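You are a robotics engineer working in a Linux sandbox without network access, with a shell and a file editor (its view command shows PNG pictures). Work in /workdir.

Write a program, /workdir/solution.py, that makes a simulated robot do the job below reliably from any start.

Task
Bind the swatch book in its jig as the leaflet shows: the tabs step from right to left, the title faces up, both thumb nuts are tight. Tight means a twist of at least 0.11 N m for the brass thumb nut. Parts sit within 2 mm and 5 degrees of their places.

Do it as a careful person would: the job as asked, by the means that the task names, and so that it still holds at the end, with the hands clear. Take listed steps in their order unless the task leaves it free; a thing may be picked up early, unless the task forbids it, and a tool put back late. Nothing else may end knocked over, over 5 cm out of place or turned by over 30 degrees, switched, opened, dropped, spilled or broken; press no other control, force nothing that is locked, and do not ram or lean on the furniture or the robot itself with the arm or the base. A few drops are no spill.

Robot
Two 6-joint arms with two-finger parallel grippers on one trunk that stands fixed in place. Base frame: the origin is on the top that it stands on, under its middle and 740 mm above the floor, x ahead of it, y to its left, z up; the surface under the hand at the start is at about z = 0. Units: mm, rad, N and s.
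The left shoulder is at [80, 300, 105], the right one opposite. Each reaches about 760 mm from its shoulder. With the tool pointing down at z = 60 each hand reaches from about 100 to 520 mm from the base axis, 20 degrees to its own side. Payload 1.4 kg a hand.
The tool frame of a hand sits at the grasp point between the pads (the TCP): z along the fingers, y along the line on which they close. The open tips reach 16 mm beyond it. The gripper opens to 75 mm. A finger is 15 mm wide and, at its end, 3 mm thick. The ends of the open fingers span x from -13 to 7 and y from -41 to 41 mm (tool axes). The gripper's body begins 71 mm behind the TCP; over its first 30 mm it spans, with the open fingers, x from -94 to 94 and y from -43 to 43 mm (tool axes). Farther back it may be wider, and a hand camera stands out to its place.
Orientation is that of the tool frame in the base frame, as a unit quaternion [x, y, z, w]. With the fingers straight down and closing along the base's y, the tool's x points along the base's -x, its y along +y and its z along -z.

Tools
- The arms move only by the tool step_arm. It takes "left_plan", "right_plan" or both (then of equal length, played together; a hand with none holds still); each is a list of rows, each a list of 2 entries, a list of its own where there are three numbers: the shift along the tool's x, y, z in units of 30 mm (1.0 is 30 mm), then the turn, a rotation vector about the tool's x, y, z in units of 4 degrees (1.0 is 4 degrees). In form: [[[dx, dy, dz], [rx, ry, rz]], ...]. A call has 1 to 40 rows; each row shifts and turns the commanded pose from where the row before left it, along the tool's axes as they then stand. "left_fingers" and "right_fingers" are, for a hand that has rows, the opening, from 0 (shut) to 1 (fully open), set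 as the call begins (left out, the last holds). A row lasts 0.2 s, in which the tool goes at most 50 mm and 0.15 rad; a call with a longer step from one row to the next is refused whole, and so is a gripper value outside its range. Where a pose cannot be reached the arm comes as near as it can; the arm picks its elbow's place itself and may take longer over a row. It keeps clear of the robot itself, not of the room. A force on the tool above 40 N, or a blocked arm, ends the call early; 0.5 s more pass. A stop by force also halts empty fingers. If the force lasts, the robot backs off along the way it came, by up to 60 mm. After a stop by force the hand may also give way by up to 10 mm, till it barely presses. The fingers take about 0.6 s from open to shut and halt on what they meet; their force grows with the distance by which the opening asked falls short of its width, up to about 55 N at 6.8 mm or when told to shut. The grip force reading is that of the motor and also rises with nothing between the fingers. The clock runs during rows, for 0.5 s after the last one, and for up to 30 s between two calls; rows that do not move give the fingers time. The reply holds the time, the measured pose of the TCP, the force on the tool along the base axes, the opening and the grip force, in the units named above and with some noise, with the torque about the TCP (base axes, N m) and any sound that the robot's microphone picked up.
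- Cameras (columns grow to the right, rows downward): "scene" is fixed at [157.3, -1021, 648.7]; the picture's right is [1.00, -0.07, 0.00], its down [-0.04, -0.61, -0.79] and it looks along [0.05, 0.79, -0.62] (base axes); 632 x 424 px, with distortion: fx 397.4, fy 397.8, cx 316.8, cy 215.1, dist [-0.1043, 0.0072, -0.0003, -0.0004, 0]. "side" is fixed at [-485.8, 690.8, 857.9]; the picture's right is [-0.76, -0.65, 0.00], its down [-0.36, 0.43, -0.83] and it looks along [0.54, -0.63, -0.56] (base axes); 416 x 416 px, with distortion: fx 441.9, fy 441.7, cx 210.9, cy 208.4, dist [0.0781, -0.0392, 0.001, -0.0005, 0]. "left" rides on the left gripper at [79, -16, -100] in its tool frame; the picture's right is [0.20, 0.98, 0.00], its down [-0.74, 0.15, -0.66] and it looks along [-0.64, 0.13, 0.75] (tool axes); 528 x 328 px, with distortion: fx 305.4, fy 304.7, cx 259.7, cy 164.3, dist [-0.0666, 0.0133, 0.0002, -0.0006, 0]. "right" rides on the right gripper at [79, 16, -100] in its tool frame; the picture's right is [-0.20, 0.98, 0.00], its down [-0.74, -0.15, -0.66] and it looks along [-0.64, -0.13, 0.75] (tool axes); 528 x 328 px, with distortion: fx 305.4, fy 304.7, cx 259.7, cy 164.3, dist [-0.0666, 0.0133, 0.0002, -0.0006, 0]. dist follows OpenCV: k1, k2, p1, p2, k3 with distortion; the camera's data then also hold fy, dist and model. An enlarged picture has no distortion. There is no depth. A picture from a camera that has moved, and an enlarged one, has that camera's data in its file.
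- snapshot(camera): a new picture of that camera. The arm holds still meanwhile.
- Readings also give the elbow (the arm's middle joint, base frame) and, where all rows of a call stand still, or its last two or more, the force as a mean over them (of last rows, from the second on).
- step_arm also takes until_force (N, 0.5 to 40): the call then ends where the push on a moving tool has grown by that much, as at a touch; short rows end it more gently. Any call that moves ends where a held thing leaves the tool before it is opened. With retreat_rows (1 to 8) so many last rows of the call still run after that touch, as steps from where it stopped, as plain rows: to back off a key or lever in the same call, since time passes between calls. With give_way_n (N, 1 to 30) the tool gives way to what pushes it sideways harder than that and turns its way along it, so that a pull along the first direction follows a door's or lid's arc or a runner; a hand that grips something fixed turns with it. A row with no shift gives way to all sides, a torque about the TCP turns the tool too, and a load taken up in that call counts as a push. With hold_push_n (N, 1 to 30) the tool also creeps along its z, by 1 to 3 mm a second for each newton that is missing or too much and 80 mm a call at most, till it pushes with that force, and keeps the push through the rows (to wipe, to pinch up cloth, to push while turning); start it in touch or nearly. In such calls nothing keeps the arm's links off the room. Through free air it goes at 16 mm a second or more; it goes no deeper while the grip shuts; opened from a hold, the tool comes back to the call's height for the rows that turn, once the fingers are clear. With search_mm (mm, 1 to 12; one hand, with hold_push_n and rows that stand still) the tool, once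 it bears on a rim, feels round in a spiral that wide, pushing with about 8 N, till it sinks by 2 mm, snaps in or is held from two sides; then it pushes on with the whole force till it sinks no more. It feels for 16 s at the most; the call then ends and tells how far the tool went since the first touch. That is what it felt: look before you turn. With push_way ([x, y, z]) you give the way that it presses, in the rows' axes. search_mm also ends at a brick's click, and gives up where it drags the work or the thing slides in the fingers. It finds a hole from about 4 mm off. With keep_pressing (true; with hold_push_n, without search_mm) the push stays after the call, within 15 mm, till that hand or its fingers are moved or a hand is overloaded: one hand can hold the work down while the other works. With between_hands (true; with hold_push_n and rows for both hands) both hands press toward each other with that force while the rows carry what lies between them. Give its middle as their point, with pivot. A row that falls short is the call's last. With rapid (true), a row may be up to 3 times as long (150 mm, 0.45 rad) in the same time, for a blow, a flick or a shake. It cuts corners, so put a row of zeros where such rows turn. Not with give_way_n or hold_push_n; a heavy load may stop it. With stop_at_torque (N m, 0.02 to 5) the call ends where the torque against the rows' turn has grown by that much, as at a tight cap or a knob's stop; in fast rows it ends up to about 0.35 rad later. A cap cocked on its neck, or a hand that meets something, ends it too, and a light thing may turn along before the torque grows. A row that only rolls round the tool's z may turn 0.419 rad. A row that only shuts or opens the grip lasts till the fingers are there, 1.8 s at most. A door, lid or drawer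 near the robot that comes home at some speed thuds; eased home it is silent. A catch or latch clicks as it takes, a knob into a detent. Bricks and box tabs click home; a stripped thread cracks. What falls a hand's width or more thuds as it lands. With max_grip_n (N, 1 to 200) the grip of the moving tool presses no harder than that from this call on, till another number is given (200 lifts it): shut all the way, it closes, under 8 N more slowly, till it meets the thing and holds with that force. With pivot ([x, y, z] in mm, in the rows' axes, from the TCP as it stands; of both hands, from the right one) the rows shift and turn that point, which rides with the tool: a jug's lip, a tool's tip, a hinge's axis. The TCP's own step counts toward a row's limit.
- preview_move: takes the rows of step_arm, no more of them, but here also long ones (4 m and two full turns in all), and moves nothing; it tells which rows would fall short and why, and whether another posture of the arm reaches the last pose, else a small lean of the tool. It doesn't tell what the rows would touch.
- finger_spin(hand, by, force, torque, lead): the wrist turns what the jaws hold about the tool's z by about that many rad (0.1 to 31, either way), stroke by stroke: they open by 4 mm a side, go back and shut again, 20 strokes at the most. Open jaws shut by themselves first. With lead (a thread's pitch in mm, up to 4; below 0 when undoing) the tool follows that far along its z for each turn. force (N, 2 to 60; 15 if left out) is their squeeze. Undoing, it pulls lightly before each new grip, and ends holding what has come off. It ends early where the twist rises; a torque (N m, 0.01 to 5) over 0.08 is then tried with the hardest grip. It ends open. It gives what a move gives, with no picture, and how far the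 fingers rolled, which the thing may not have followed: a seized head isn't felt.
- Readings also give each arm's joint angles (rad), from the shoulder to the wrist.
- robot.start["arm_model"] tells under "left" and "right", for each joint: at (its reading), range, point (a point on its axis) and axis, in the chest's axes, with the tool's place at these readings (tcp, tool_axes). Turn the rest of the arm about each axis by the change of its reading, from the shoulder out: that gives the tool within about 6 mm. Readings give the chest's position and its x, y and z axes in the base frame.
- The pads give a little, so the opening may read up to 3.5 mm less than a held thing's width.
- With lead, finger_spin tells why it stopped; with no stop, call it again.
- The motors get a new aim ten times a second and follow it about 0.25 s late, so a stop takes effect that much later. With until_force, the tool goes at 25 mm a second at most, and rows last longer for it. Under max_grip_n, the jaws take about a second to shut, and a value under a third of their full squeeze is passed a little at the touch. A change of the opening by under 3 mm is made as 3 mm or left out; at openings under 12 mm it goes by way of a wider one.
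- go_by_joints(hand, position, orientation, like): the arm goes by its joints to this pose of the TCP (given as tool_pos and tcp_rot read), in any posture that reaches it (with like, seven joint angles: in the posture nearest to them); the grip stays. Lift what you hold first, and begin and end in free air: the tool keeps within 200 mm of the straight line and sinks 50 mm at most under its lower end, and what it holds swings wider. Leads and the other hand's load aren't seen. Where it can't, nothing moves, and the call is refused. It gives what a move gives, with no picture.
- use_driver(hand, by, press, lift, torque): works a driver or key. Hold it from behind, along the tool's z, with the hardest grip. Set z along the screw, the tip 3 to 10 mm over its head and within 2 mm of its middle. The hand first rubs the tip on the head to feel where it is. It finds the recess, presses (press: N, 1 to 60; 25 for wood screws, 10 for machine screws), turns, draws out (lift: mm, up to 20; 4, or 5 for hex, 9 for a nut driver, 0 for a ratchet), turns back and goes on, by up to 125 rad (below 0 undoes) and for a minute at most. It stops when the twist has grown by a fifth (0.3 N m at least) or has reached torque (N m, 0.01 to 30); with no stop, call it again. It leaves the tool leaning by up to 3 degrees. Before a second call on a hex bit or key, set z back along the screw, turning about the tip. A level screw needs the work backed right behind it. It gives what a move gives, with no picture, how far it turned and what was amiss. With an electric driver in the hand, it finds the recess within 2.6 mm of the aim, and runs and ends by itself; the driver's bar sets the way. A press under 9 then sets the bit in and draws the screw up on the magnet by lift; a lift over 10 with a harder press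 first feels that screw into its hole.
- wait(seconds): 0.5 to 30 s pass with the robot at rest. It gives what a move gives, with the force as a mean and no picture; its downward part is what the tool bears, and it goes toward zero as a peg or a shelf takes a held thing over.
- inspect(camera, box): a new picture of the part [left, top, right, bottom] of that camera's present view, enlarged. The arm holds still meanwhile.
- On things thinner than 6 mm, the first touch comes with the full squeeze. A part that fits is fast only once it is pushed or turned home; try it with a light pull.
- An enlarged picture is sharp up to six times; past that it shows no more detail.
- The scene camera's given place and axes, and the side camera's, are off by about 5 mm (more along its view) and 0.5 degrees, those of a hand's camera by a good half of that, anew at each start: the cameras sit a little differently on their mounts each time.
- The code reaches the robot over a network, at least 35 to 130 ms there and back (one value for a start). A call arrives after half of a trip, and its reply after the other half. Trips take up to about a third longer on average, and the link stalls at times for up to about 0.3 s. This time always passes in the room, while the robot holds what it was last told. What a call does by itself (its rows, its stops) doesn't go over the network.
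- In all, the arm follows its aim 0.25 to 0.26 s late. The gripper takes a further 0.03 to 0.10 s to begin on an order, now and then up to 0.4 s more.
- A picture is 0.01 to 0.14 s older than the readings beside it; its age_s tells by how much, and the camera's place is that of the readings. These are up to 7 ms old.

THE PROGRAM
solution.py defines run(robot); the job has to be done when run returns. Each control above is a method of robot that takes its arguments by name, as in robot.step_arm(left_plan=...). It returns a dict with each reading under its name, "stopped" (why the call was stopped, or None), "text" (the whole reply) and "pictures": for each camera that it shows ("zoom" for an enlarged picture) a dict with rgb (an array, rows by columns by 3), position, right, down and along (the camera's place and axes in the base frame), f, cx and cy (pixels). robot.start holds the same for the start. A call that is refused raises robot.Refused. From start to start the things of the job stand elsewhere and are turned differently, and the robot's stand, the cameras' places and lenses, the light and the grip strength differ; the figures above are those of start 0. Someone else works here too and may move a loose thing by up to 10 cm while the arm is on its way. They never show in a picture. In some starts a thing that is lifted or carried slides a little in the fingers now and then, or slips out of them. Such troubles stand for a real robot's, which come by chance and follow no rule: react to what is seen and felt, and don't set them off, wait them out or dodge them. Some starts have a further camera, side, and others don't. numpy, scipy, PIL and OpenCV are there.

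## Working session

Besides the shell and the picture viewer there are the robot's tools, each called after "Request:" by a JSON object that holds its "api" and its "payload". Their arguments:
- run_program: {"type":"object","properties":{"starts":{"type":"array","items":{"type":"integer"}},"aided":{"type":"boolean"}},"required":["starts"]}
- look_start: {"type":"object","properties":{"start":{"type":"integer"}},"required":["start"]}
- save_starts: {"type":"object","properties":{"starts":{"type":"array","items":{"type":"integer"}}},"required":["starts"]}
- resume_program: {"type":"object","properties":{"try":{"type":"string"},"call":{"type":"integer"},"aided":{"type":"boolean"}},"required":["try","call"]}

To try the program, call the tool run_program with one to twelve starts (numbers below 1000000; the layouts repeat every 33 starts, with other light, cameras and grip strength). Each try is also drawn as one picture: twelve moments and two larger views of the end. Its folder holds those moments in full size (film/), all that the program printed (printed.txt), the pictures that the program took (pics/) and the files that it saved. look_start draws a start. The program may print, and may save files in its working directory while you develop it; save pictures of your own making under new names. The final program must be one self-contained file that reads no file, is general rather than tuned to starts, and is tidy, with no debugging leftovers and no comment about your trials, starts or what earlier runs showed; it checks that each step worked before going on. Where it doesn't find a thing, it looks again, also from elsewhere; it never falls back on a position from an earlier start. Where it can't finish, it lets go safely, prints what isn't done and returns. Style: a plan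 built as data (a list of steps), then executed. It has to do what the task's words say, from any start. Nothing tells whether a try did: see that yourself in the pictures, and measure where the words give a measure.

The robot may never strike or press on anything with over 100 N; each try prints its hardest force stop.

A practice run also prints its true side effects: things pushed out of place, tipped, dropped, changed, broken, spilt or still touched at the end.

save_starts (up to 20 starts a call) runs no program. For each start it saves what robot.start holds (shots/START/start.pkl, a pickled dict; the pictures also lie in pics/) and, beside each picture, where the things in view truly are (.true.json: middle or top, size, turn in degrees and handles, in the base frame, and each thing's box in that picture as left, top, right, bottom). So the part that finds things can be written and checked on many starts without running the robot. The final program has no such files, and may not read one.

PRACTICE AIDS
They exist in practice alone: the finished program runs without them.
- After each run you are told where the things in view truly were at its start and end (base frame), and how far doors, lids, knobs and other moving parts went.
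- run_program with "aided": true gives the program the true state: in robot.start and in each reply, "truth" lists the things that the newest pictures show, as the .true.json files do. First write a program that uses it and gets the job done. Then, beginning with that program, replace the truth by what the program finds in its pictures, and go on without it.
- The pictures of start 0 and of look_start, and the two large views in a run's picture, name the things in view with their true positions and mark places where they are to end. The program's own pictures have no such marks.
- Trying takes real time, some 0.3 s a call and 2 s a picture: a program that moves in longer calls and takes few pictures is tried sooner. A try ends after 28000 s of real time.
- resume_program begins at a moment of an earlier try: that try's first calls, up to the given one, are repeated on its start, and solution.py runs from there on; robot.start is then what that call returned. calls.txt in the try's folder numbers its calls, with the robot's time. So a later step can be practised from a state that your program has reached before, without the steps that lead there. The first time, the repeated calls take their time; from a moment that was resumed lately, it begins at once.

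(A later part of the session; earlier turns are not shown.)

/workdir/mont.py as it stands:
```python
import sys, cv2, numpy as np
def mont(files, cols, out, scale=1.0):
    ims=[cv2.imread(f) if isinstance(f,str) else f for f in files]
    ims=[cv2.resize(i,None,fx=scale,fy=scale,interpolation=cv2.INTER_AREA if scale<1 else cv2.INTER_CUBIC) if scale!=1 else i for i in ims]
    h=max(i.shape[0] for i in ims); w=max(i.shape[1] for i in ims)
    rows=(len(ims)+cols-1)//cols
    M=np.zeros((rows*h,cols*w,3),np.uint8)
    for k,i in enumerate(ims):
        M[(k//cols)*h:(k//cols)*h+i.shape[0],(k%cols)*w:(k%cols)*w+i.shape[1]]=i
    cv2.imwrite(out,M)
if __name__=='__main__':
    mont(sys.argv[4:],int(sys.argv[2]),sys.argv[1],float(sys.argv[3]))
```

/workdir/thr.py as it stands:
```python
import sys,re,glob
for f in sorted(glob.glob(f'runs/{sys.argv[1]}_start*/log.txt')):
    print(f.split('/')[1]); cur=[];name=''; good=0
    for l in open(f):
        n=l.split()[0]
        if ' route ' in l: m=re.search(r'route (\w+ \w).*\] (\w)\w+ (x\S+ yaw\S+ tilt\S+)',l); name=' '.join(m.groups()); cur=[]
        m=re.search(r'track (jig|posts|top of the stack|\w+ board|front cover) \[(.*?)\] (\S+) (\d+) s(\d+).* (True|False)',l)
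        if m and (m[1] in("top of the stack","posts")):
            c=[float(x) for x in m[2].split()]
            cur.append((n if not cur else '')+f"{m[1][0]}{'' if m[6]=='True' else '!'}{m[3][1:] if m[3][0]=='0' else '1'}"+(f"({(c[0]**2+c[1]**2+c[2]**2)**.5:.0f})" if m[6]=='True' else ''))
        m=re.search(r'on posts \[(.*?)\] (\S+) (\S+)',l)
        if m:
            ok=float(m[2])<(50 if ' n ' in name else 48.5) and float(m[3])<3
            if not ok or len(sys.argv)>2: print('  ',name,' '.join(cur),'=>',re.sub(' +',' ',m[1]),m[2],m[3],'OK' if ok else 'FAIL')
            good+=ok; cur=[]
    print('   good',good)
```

```bash
cd /workdir && python3 - <<'E'
import glob,re,numpy as np
np.set_printoptions(precision=2,suppress=True,linewidth=200)
def vec(l,k=0): return np.array(re.findall(r'\[(.*?)\]',l)[k].split(),float)
for kind in ('nut','washer'):
  for d in sorted(glob.glob('runs/042_*')):
    on=False
    for l in open(d+'/log.txt'):
        if ' route ' in l: on=kind in l
        if not on: continue
        if '  down' in l: H=[]; dn=vec(l); f=re.findall(r'\[(.*?)\]',l)[1]
        if '  hold' in l: H.append(vec(l))
        if 'on posts' in l and H: print(kind,d[-2:],'down',dn,f,'first',H[0][[0,2,4]],'sum',np.sum(H,0)[[0,2,4]],len(H),l.split('on posts')[1][:26]); H=[]
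E
grep -n -B32 -A12 '125   on posts' runs/042_start70/log.txt | cut -c1-150
```

```text
nut 67 down [ 1.81 -0.32 -2.43] -1.4, -1.0, 3.1 first [-0.76  0.29  1.06] sum [-1.12  0.04  3.09] 5  [-0.27  0.28] 48.78 1.73 
nut 67 down [ 2.03 -0.09 -2.25] 3.2, 1.6, 2.1 first [-0.65 -0.07  0.23] sum [-0.71  0.05  1.97] 4  [-0.53 -0.53] 48.58 1.16 
nut 68 down [ 0.28 -0.32 -4.01] 2.0, 0.6, 1.0 first [-0.63 -0.31 -0.11] sum [-1.3  -0.98  0.76] 6  [0.18 0.74] 48.53 1.07 [0
nut 68 down [ 0.57  0.14 -2.64] -0.7, -1.3, 2.5 first [-0.56 -0.3  -0.68] sum [-0.74 -0.4   0.87] 4  [-0.19  0.16] 48.43 1.6 [
nut 69 down [ 1.29 -0.24 -1.54] -2.8, 2.3, 2.2 first [-0.21 -0.31 -0.21] sum [ 0.62 -1.1   2.17] 7  [ 1.18 -1.32] 50.5 1.27 [
nut 70 down [ 0.79 -0.26 -3.83] 0.9, 0.2, 1.7 first [-0.12 -0.17 -0.09] sum [-1.25 -0.91  2.71] 4  [ 0.15 -0.39] 52.04 2.24 
nut 70 down [ 1.67  1.36 -0.85] 9.8, 0.9, 4.1 first [-1.04 -0.74 -0.16] sum [-2.62 -1.14  1.99] 4  [0.4  0.09] 48.51 1.5 [-0
nut 71 down [ 0.46 -0.97 -2.14] 9.9, 2.0, 5.2 first [-0.84  0.21  0.24] sum [-1.27  0.06  3.47] 5  [-0.37 -0.57] 48.28 1.94 
nut 72 down [ 1.24  0.46 -1.68] -1.8, 0.2, 2.9 first [-0.26 -0.81 -2.2 ] sum [-1.22 -0.94  2.79] 5  [0.44 0.46] 48.46 1.62 [2
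nut 72 down [ 0.86 -0.04 -2.15] 0.1, -1.0, 2.4 first [-0.65 -0.82  0.13] sum [-1.12 -0.72  2.55] 3  [0.12 0.32] 48.23 2.68 [0
nut 73 down [ 0.76  0.28 -3.18] 0.2, 0.1, 2.7 first [-0.55 -0.54 -0.03] sum [-0.68 -0.56  1.79] 3  [-1.91 -2.55] 49.78 0.47 
nut 73 down [-0.75  0.65 -5.3 ] 0.7, -0.8, 6.8 first [ 0.78 -0.62  2.02] sum [ 0.94 -0.48  1.51] 5  [0.04 0.49] 44.75 0.75 [2
nut 74 down [ 0.42  0.53 -2.54] 3.1, 0.1, 5.0 first [ 0.01 -0.52  0.5 ] sum [-0.32 -0.73  3.07] 4  [0.4  0.14] 48.14 2.25 [1
nut 74 down [-0.09  1.15 -3.92] -0.1, -0.3, 1.5 first [-0.41 -0.11 -0.16] sum [-0.55 -0.09  2.14] 3  [0.36 0.37] 48.21 2.53 [-
nut 75 down [-0.46  0.72 -3.75] 1.4, 0.9, 2.1 first [ 0.5  -0.76 -0.84] sum [ 0.77 -1.17  0.51] 4  [0.16 0.76] 48.47 1.3 [2.
nut 75 down [ 4.77  0.05 -2.44] 4.4, 1.2, 1.1 first [-0.53 -0.15  0.84] sum [-1.96 -0.22  2.94] 4  [1.76 1.02] 48.42 1.67 [1
nut 86 down [ 2.5  -1.24 -1.72] 7.7, 0.4, 5.4 first [-0.28  0.52  3.62] sum [0.47 0.07 6.68] 4  [-0.21  0.4 ] 48.77 2.15 
nut 93 down [ 0.49 -0.38 -3.54] -1.0, 0.5, 1.2 first [-0.18 -0.34  0.2 ] sum [-0.97 -1.02  2.08] 3  [-2.95  0.7 ] 49.14 0.6 [
nut 93 down [ 0.49 -0.38 -3.54] -1.0, 0.5, 1.2 first [-0.18 -0.18 -0.18] sum [-0.13  0.04  0.52] 4  [ 0.82 -0.79] 47.26 1.59 
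nut 97 down [-0.88  0.15 -3.39] -0.2, -1.4, 2.1 first [-0.85 -0.67  0.21] sum [-1.75 -0.65  4.34] 4  [0.51 0.77] 48.05 1.67 [0
washer 67 down [0.56 0.18 0.1 ] -1.3, -1.5, 1.2 first [ 3.53  1.78 -0.89] sum [ 3.75  2.03 -1.17] 5  [-0.65 -0.29] 44.55 0.14 
washer 67 down [ 0.36  0.09 -1.02] -0.2, 0.8, 3.1 first [ 0.13  0.12 -0.41] sum [ 0.07  0.07 -1.07] 4  [ 0.37 -0.3 ] 52.07 0.64 
washer 67 down [ 0.36  0.09 -1.02] -0.2, 0.8, 3.1 first [-0.   -0.03 -0.16] sum [ 0.    0.   -0.18] 6  [-0.48  0.29] 43.03 0.6 [
washer 68 down [ 0.73  0.13 -0.71] -1.8, -1.1, 2.2 first [ 0.28 -0.    0.34] sum [0.36 0.12 0.39] 4  [0.56 0.19] 53.27 0.4 [6.
washer 68 down [ 0.73  0.13 -0.71] -1.8, -1.1, 2.2 first [ 0.08  0.09 -0.17] sum [ 0.12  0.13 -0.28] 5  [0.01 1.22] 53.06 0.9 [5.
washer 68 down [ 0.73  0.13 -0.71] -1.8, -1.1, 2.2 first [ 0.04  0.04 -0.03] sum [-0.02 -0.03 -0.06] 4  [ 0.8  -0.37] 52.53 0.43 
washer 68 down [ 0.73  0.13 -0.71] -1.8, -1.1, 2.2 first [ 0.08  0.09 -0.03] sum [ 0.01 -0.01  0.16] 4  [-0.73 -0.26] 43.14 0.41 
washer 68 down [ 0.72  0.22 -0.65] 1.3, 0.9, 4.1 first [ 0.46  0.12 -0.56] sum [ 0.63  0.3  -0.73] 3  [-0.92  1.34] 44.02 1.18 
washer 69 down [ 1.36 -0.03 -0.53] -2.7, -0.1, 4.6 first [ 0.38 -0.21  0.03] sum [ 0.38 -0.22 -0.35] 5  [-0.91  0.26] 43.17 0.72 
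washer 69 down [ 0.34  0.58 -0.64] -0.6, 0.7, 2.4 first [ 0.28  0.12 -0.25] sum [ 0.43  0.25 -0.86] 4  [ 1.16 -0.51] 52.64 0.12 
washer 69 down [ 0.34  0.58 -0.64] -0.6, 0.7, 2.4 first [-0.01 -0.02  0.  ] sum [ 0.01 -0.03  0.22] 4  [-0.69  0.14] 42.59 0.32 
washer 70 down [ 0.79  0.44 -0.75] 2.7, -4.3, 2.6 first [ 0.69 -0.06 -0.25] sum [ 0.74  0.02 -0.5 ] 3  [-0.38 -0.05] 42.39 0.3 [
washer 70 down [1.01 0.26 0.29] -0.3, -1.8, 2.1 first [0.47 0.12 0.19] sum [0.62 0.31 0.06] 3  [-0.66  0.15] 44.63 0.32 
washer 71 down [-1.14  0.99 -0.27] 1.3, -2.0, 2.2 first [ 0.11 -0.26 -0.29] sum [ 0.09 -0.24  0.35] 4  [-0.52 -0.62] 44.75 0.29 
washer 71 down [-0.43  0.64 -1.17] 0.9, 0.1, 2.5 first [0.25 0.06 0.31] sum [0.52 0.41 0.4 ] 4  [-0.4  -0.14] 45.14 0.27 
washer 72 down [0.7  0.14 1.24] -2.5, 0.4, 1.7 first [0.97 0.19 0.33] sum [1.19 0.44 0.02] 3  [-0.96  0.4 ] 44.34 0.31 
washer 72 down [ 0.33  0.81 -0.8 ] 1.3, 0.7, 3.4 first [ 0.17  0.01 -0.04] sum [0.22 0.12 0.1 ] 3  [-0.11  0.4 ] 44.56 0.04 
washer 73 down [ 1.18  0.52 -0.68] -1.2, 1.1, 1.5 first [ 0.48  0.   -0.41] sum [ 0.62  0.25 -0.55] 3  [-0.45  0.27] 44.97 0.86 
washer 73 down [1.25 0.86 2.48] -2.0, -2.1, 1.8 first [0.65 0.02 0.34] sum [ 0.81  0.21 -0.07] 4  [-0.02  0.21] 45.19 0.19 
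washer 74 down [1.17 0.75 0.77] -2.1, 1.6, 2.4 first [-0.7   0.79  0.45] sum [-0.41  1.19  0.16] 4  [-0.36  0.4 ] 44.15 0.19 
washer 74 down [0.42 0.69 0.02] 1.1, -0.6, 2.8 first [-0.6   1.01  0.63] sum [-0.04  1.8   0.16] 4  [-0.61  0.56] 44.55 0.12 
washer 75 down [ 0.96  0.52 -0.85] -0.6, 0.1, 1.9 first [ 0.25 -0.1  -0.66] sum [ 0.4   0.09 -0.88] 4  [0.86 0.81] 52.05 0.55 [2
washer 75 down [ 0.96  0.52 -0.85] -0.6, 0.1, 1.9 first [ 0.11  0.13 -0.19] sum [ 0.15  0.15 -0.17] 6  [-1.07 -0.28] 44.16 0.18 
washer 75 down [ 1.19 -0.06  1.53] -1.0, 1.7, 1.9 first [ 0.97 -0.32  0.19] sum [ 0.97 -0.31 -0.33] 4  [ 0.22 -0.66] 52.01 0.42 
washer 75 down [ 1.19 -0.06  1.53] -1.0, 1.7, 1.9 first [ 0.11  0.07 -0.06] sum [0.25 0.23 0.75] 5  [-0.9   0.56] 43.66 0.29 
washer 86 down [-0.15  0.81 -0.66] 0.5, -0.6, 2.6 first [ 0.21 -0.04  0.12] sum [ 0.37  0.14 -0.07] 4  [-0.22  0.  ] 44.28 0.11 
washer 86 down [ 0.07 -0.42 -0.7 ] 1.5, -2.2, 6.2 first [ 0.23 -0.16 -0.33] sum [ 0.47  0.17 -0.56] 4  [-0.77 -0.08] 45.24 0.53 
washer 93 down [-0.    0.28 -1.07] -0.7, -1.5, 3.0 first [ 0.8  -0.1  -0.45] sum [ 1.03  0.12 -0.68] 3  [-0.47 -0.82] 42.11 0.71 
washer 93 down [ 0.5  -0.75 -0.81] 0.3, 0.9, 3.3 first [-0.32  0.07 -0.24] sum [-0.56 -0.17  0.04] 5  [ 0.03 -0.21] 43.74 0.15 
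washer 97 down [ 0.64  1.15 -0.9 ] 0.4, 0.1, 3.0 first [ 0.27  0.04 -0.52] sum [ 0.17 -0.05 -0.29] 4  [-0.82  0.29] 43.92 0.65 
washer 97 down [ 0.97  0.25 -1.17] 3.4, 3.0, 7.6 first [ 0.08 -0.45 -0.08] sum [ 0.22 -0.2  -0.29] 4  [-0.1   0.18] 44.66 0.12 
520-116   rel [-0.42 -0.22] -0.14 [0.0, -1.2, 2.3]
521-116   track second washer [ 1.79 -0.25  1.27  0.16 -0.02 -0.07] 0.92 55 s2 sd [1.91 2.   1.16] [0.06 0.29 0.51] 1 True
522-117   seated [ 1.26 -0.27  0.94  0.11  0.02 -0.01]
523-117 CK first nut call 567 t 1176.9
524-117 route first nut [ 384.93 -278.89   -0.07    0.05    0.02   42.3 ] right x0 yaw0 tilt-0 roll0 None t 1176.9
525-117   track first nut [-0.79 -0.02 -1.05  0.01  0.03 -0.35] 0.98 82 s0 sd [4.99 4.26 3.28] [0.14 0.18 0.43] 1 True
526-118   track first nut [ 0.96  2.33  0.5  -0.03 -0.07  0.5 ] 0.98 82 s11 sd [0.86 0.84 0.83] [0.13 0.15 0.28] 1 True
527-119   track first nut [ 0.12  0.38  0.23 -0.04 -0.04  0.36] 0.99 83 s1 sd [0.49 0.48 0.5 ] [0.11 0.13 0.24] 1 True
528-120      sink 2.7 [ 0.87 -0.6   2.48] 0 [-0.2, -1.1, 3.0]
529-120      sink 0.0 [-0.77 -0.31  0.33] 0.33 [0.9, 0.2, 1.7]
530-120   down [ 0.79 -0.26 -3.83] [0.9, 0.2, 1.7] [ 383.91 -278.73   -0.01]
531-120   gap 18.2
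532-120   lookout [ 0 16] [16.54 20.  ] 3.6
533-120   hold [-0.12 -0.1  -0.17  0.07 -0.09 -0.  ] 1.00 40 18.2
534-120   track top of the stack [ 0.9   1.56 -0.47 -0.14  0.14 -0.14] 0.95 91 s2 sd [2.1  2.33 0.99] [0.1  0.22 0.24] 1 True
535-121   track posts [-0.18 -0.22  0.06  0.01  0.    0.2 ] 1.00 32 s0 sd [0.74 0.8  0.4 ] [0.22 0.47 0.38] 1 True
536-122   settle [-1.07 -1.99] 51.5
537-122   settle [-1.72  0.66] 50.64
538-122   settle [2.35 1.57] 53.61
539-122   settle [2.57 1.55] 53.6
540-122   settle [-0.2   0.08] 52.93
541-122   hold [-0.65 -0.09 -0.21  0.19  1.41  0.  ] 1.00 40 18.2
542-122   track top of the stack [-0.75  1.15  2.54  0.56 -0.08  0.97] 0.94 119 s59 sd [0.77 0.9  0.63] [0.08 0.17 0.14] 1 False
543-123   seen [0.14 0.82] 52.36
544-123   settle [-0.15 -0.23] 55.35
545-123   hold [-0.23  0.09 -0.23  0.01  0.82  0.  ] 1.00 39 18.2
546-123   track top of the stack [-0.13  0.66  4.89  0.35  0.04  0.89] 0.81 103 s89 sd [0.8  0.94 0.66] [0.09 0.18 0.16] 2 False
547-124   seen [-0.19  0.02] 55.05
548-124      sink 4.55 [ 0.05 -0.77  8.6 ] 4.05 [0.6, 0.8, 2.2]
549-124      sink 3.44 [ 0.14 -0.78  7.79] 8.41 [2.9, -0.6, 8.3]
550-124   hold [-0.25  0.08 -0.3   0.01  0.57 -0.  ] 1.00 40 18.2
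551-124   track top of the stack [ 0.62  0.23  3.11  0.09 -0.18  1.09] 0.87 111 s72 sd [0.82 0.96 0.67] [0.08 0.17 0.15] 2 False
552:125   on posts [ 0.15 -0.39] 52.04 2.24 [2.9, -0.6, 8.3]
553-125   track first nut [ 1.6  -0.08  3.9   0.25  0.15 -0.07] 0.99 83 s10 sd [2.01 2.09 1.34] [0.08 0.19 0.32] 1 True
554-126   seated [ 1.26 -0.44  2.26  0.06  0.01 -0.02]
555-126 sweep x0 yaw0 tilt-0 roll0 -1.85 1.85
556-126   nut [-0.23  0.63 -0.09  0.15  0.12  0.01] 1.00 84
557-127   nut [-1.41 -1.94  0.56  0.14  0.29  0.1 ] 0.98 82
558-128   line [-0.42 -1.99  3.15] [ 0.73  0.43 -2.27  0.57  2.08  1.32] z 51.53 sag [-0.09 -0.57 -0.88  0.5   0.38 -0.24] fr [0.71 0.97 1.78 0.76 1.8
559-128   line [ 0.25 -2.09  2.43] [ 0.92  0.57 -1.94 -0.09  1.61  1.75] z 51.53 sag [ 0.06 -0.48 -0.52 -0.18  0.09 -0.02] fr [0.76 0.99 1.68 0.56 1.7
560-128   line [-0.64 -1.59  1.74] [ 0.89  0.64 -1.66 -0.82  1.45  1.42] z 51.53 sag [ 0.1  -0.42 -0.26 -0.78 -0.09 -0.1 ] fr [0.77 1.01 1.6  0.38 1.6
561-128   stroke False [-0.12  0.59 -1.62  1.85] [-0.45 -1.76  1.51 -1.2  -1.14  2.13] [3.7, 1.5, 1.1] [-0.05, -0.12, 0.1] 18.8 51.8 t 1257.2
562-128   nut [-0.1   1.39 -2.39 -0.63  1.56  0.1 ] 0.90 76
563-129   nut [-0.97 -1.31 -0.39 -0.09 -0.13  0.08] 0.96 81
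564-130   line [-1.65 -1.57 -1.08] [ 0.92  0.76 -2.45 -0.61  1.5   1.81] z 48.75 sag [ 0.12 -0.34 -0.56 -0.88 -0.13  0.06] fr [0.78 1.04 1.69 0.35 1.6
```

```bash
cd /workdir && python3 thr.py 042 | cut -c1-200 | head -70
```

```text
042_start67
   orange b r x13 yaw0 tilt-0 69t.79(4) t.74(1) p1(0) p1(2) p.97(2) =>  0.33 -0.56 0.76 -0.57 53.46 0.52 FAIL
   orange b r x13 yaw0 tilt-0 74t.81(1) t.78(1) p1(0) p1(2) p1(1) => -0.46 -0.54 -0.44 -0.53 55.38 0.98 FAIL
   orange b r x13 yaw0 tilt-0 80t.78(4) t.74(1) p1(0) p1(3) p.91(2) =>  0.23 -1.74 0.56 -1.75 53.82 0.87 FAIL
   orange b r x13 yaw0 tilt-0 85t.76(3) t.73(1) p1(1) p1(3) p.97(1) => 0.46 1.05 0.21 1.05 53.75 0.31 FAIL
   second w l x0 yaw0 tilt8 141t1(3) p1(0) t.98(2) t.98(1) t.98(1) =>  0.37 -0.3  52.07 0.64 FAIL
   good 14
042_start68
   first w r x0 yaw0 tilt-0 112t.98(4) p1(1) t.99(2) t1(1) t1(0) => 0.56 0.19 53.27 0.4 FAIL
   first w r x0 yaw0 tilt-0 117t.99(3) p1(1) t1(2) t1(1) t1(0) t1(0) => 0.01 1.22 53.06 0.9 FAIL
   first w r x0 yaw0 tilt-0 123t.99(4) p1(1) t1(2) t1(1) t.99(0) =>  0.8 -0.37 52.53 0.43 FAIL
   good 14
042_start69
   teal b l x-13 yaw180 tilt-0 40t.71(10) t.80(2) p1(3) p1(3) p1(3) => -0.82 -0.2 -0.8 -0.2  54.02 0.16 FAIL
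   teal b l x-13 yaw180 tilt-0 45t.74(3) t.80(1) p1(3) p1(2) p1(2) =>  1.09 -0.6 0.8 -0.6  53.08 1.39 FAIL
   teal b l x-13 yaw180 tilt-0 50t.76(2) t.76(1) p1(2) p1(2) p1(3) =>  0.61 -1.05 0.72 -1.05 52.11 0.73 FAIL
   teal b l x-13 yaw180 tilt-0 55t.76(3) t.79(1) p1(1) p1(2) p1(2) => 1.53 2.26 1.89 2.27 51.49 1.0 FAIL
   teal b l x-14 yaw-180 tilt-1 60t.73(3) t.75(0) p1(1) p1(2) p1(2) => 0.04 0.24 0.02 0.24 51.52 1.11 FAIL
   second w l x0 yaw0 tilt8 146t.95(6) p1(1) t.95(2) t.94(0) t.93(0) =>  1.16 -0.51 52.64 0.12 FAIL
   first n l x0 yaw0 tilt8 160t.93(3) p1(0) t.98(1) t.98(2) t.98(0) t.99(0) t.99(0) t.98(0) =>  1.18 -1.32 50.5 1.27 FAIL
   good 12
042_start70
   orange b r x13 yaw180 tilt8 63t.80(6) t.81(0) p1(1) p1(2) p.78(5) => -0.81 -0.37 -0.93 -0.36 50.15 0.99 FAIL
   first n r x0 yaw0 tilt-0 120t.95(2) p1(0) t!.94 t!.81 t!.87 =>  0.15 -0.39 52.04 2.24 FAIL
   good 13
042_start71
   orange b r x13 yaw180 tilt-0 65t.92(3) t.90(0) p.94(1) p1(0) p!.62 => -0.25 0.29 -0.2 0.29 49.79 0.27 FAIL
   orange b r x13 yaw180 tilt-0 70t.77(5) t.78(2) p1(1) p.78(1) p!.44 => -0.15 0.25 0.3 0.27 54.17 0.81 FAIL
   good 13
042_start72
   teal b r x-13 yaw180 tilt8 31t.76(7) t.74(2) p1(1) p.94(2) p!.34 => 0.49 0.27 0.11 0.26 54.69 0.15 FAIL
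   teal b r x-13 yaw180 tilt8 36t.76(3) t.75(1) p1(2) p.97(2) p!.34 => 0.74 0.38 0.82 0.38 54.92 0.54 FAIL
   teal b r x-13 yaw180 tilt8 41t.75(2) t.73(1) p1(2) p.97(2) p!.34 =>  0.35 -1.17 0.2 -1.18 54.96 0.12 FAIL
   teal b r x-13 yaw180 tilt8 46t.76(2) t.77(1) p1(0) p1(1) p!.72 => -0.07 1.39 -0.14 1.38 53.09 0.18 FAIL
   green b r x-25 yaw0 tilt-0 60t.80(9) t.80(2) p1(1) p1(2) p1(2) =>  0.58 -0.52 0.61 -0.5  53.02 1.09 FAIL
   green b r x-25 yaw0 tilt-0 65t.81(3) t.75(2) p1(1) p1(2) p1(2) =>  0.62 -0.32 0.43 -0.25 52.12 2.53 FAIL
   green b r x-25 yaw0 tilt-0 70t.79(3) t.75(1) p1(1) p1(3) p1(2) =>  0.43 -1.59 0.4 -1.59 53.67 0.38 FAIL
   green b r x-25 yaw0 tilt-0 75t.87(3) t.80(1) p1(1) p1(1) p1(2) => 0.87 1.07 0.77 1.1  51.64 1.9 FAIL
   green b r x-26 yaw0 tilt4 80t.82(1) t.85(1) p1(0) p1(1) p1(2) =>  0.75 -0.34 0.52 -0.35 52.93 0.36 FAIL
   good 14
042_start73
   purple b r x13 yaw0 tilt-0 15t.83(3) t!.68 p!.53 p1(3) p1(2) => 1.23 0.22 1.05 0.22 49.96 0.15 FAIL
   orange b r x13 yaw180 tilt-0 70t.79(6) t.77(0) p.97(1) p.84(1) p!.38 => 0.1 0.09 0.1 0.11 55.27 1.35 FAIL
   orange b r x13 yaw180 tilt-0 75t.77(1) t.75(0) p1(1) p.84(2) p!.41 => 0.33 0.54 0.41 0.56 54.55 1.28 FAIL
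   orange b r x13 yaw180 tilt-0 80t.79(2) t.76(0) p.94(1) p.81(2) p!.59 =>  0.67 -1.47 0.41 -1.46 52.72 1.03 FAIL
   good 14
042_start74
   teal b r x-13 yaw180 tilt8 35t.76(10) t.70(1) p1(2) p.88(2) p!.34 => 0.9 0.33 0.44 0.31 54.83 0.59 FAIL
   orange b r x13 yaw180 tilt-0 70t.76(5) t.76(1) p1(1) p.84(2) p!.34 => -0.1 1.37 0.14 1.39 53.43 0.93 FAIL
   orange b r x13 yaw180 tilt-0 75t.76(1) t.76(1) p1(1) p.97(2) p!.66 => 0.55 0.26 0.53 0.28 51.75 1.18 FAIL
   orange b r x13 yaw180 tilt-0 80t.77(2) t.76(0) p1(1) p.78(1) p!.47 =>  0.06 -0.42 0.73 -0.4  53.6 0.66 FAIL
   orange b r x13 yaw180 tilt-0 85t.78(1) t.76(0) p1(1) p.97(2) p!.38 => 1.05 2.51 1.14 2.52 52.9 0.87 FAIL
   orange b r x13 yaw-180 tilt4 90t.79(1) t.76(0) p1(1) p.94(2) p!.66 => 0.79 0.42 0.76 0.43 53.39 0.47 FAIL
   orange b r x13 yaw-180 tilt4 95t.78(1) t.76(1) p1(0) p1(1) p!.69 => 0.31 0.75 0.23 0.75 52.08 0.04 FAIL
   orange b r x13 yaw-180 tilt4 100t.79(1) t.77(0) p1(1) p1(1) p!.69 => -0.18 -0.82 -0.23 -0.82 50.76 0.45 FAIL
   orange b r x13 yaw-180 tilt4 105t.81(1) t.80(0) p.97(1) p.88(1) p!.69 => -0.65 1.76 -0.38 1.76 50.86 0.31 FAIL
   orange b r x13 yaw180 tilt-0 113t.76(5) t.77(1) p1(1) p.88(2) p!.69 =>  0.1 0.45 -0.16 0.45 53.47 0.36 FAIL
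   front c l x-25 yaw180 tilt24 146t.93(8) t.92(2) p1(1) p.81(1) p.84(1) => 0.53 0.15 0.83 0.16 49.17 0.61 FAIL
   good 14
042_start75
   teal b l x-13 yaw180 tilt16 35t.71(9) t.79(1) p1(1) p.81(1) p1(2) => -0.22 0.38 -0.07 0.38 53.33 0.38 FAIL
   teal b l x-13 yaw180 tilt16 42t.76(4) t.76(1) p1(2) p.88(1) p1(3) =>  0.85 -0.98 0.87 -0.98 53.98 0.85 FAIL
   teal b l x-13 yaw180 tilt16 49t.77(3) t.74(1) p1(2) p.91(1) p.91(3) => -0.48 -1.33 0.06 -1.33 53.98 0.72 FAIL
   teal b l x-13 yaw180 tilt16 54t.73(4) t.75(1) p1(2) p.88(1) p.94(3) => 0.57 0.72 0.66 0.72 54.62 0.42 FAIL
   teal b l x-14 yaw180 tilt17 59t.78(5) t.78(2) p1(2) p.88(1) p!.34 => -0.57 0.57 -0.42 0.57 53.49 0.4 FAIL
   teal b l x-14 yaw180 tilt17 64t.79(3) t.82(1) p1(0) p.84(1) p1(2) => -0.12 0.23 0.21 0.23 51.06 3.01 FAIL
   teal b l x-14 yaw180 tilt17 70t.78(4) t.78(1) p1(3) p.88(2) p!.34 =>  0.29 -1.1 0.58 -1.1  52.83 0.3 FAIL
   teal b l x-14 yaw180 tilt17 77t.81(3) t.80(1) p1(1) p.84(0) p!.38 => 0.32 0.41 0.48 0.41 50.92 0.48 FAIL
   teal b l x-13 yaw180 tilt16 87t.83(3) t.82(1) p.97(1) p.88(0) p1(2) => -0.15 0.16 -0.1 0.17 50.9 1.27 FAIL
   teal b l x-13 yaw180 tilt16 92t.79(3) t.79(2) p1(0) p.88(2) p.97(2) => -0.29 -0.96 -0.45 -0.95 51.38 0.67 FAIL
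```

```bash
cd /workdir && python3 mont.py v/m.png 3 0.66 runs/042_start72/d032* runs/042_start72/d033* runs/042_start72/d034* runs/042_start74/d071* runs/042_start74/d072* runs/042_start74/d073* runs/042_start69/d041* runs/042_start69/d042* runs/042_start69/d043* runs/042_start72/d061* runs/042_start72/d062* runs/042_start72/d063*
```

```text
(no output)
```

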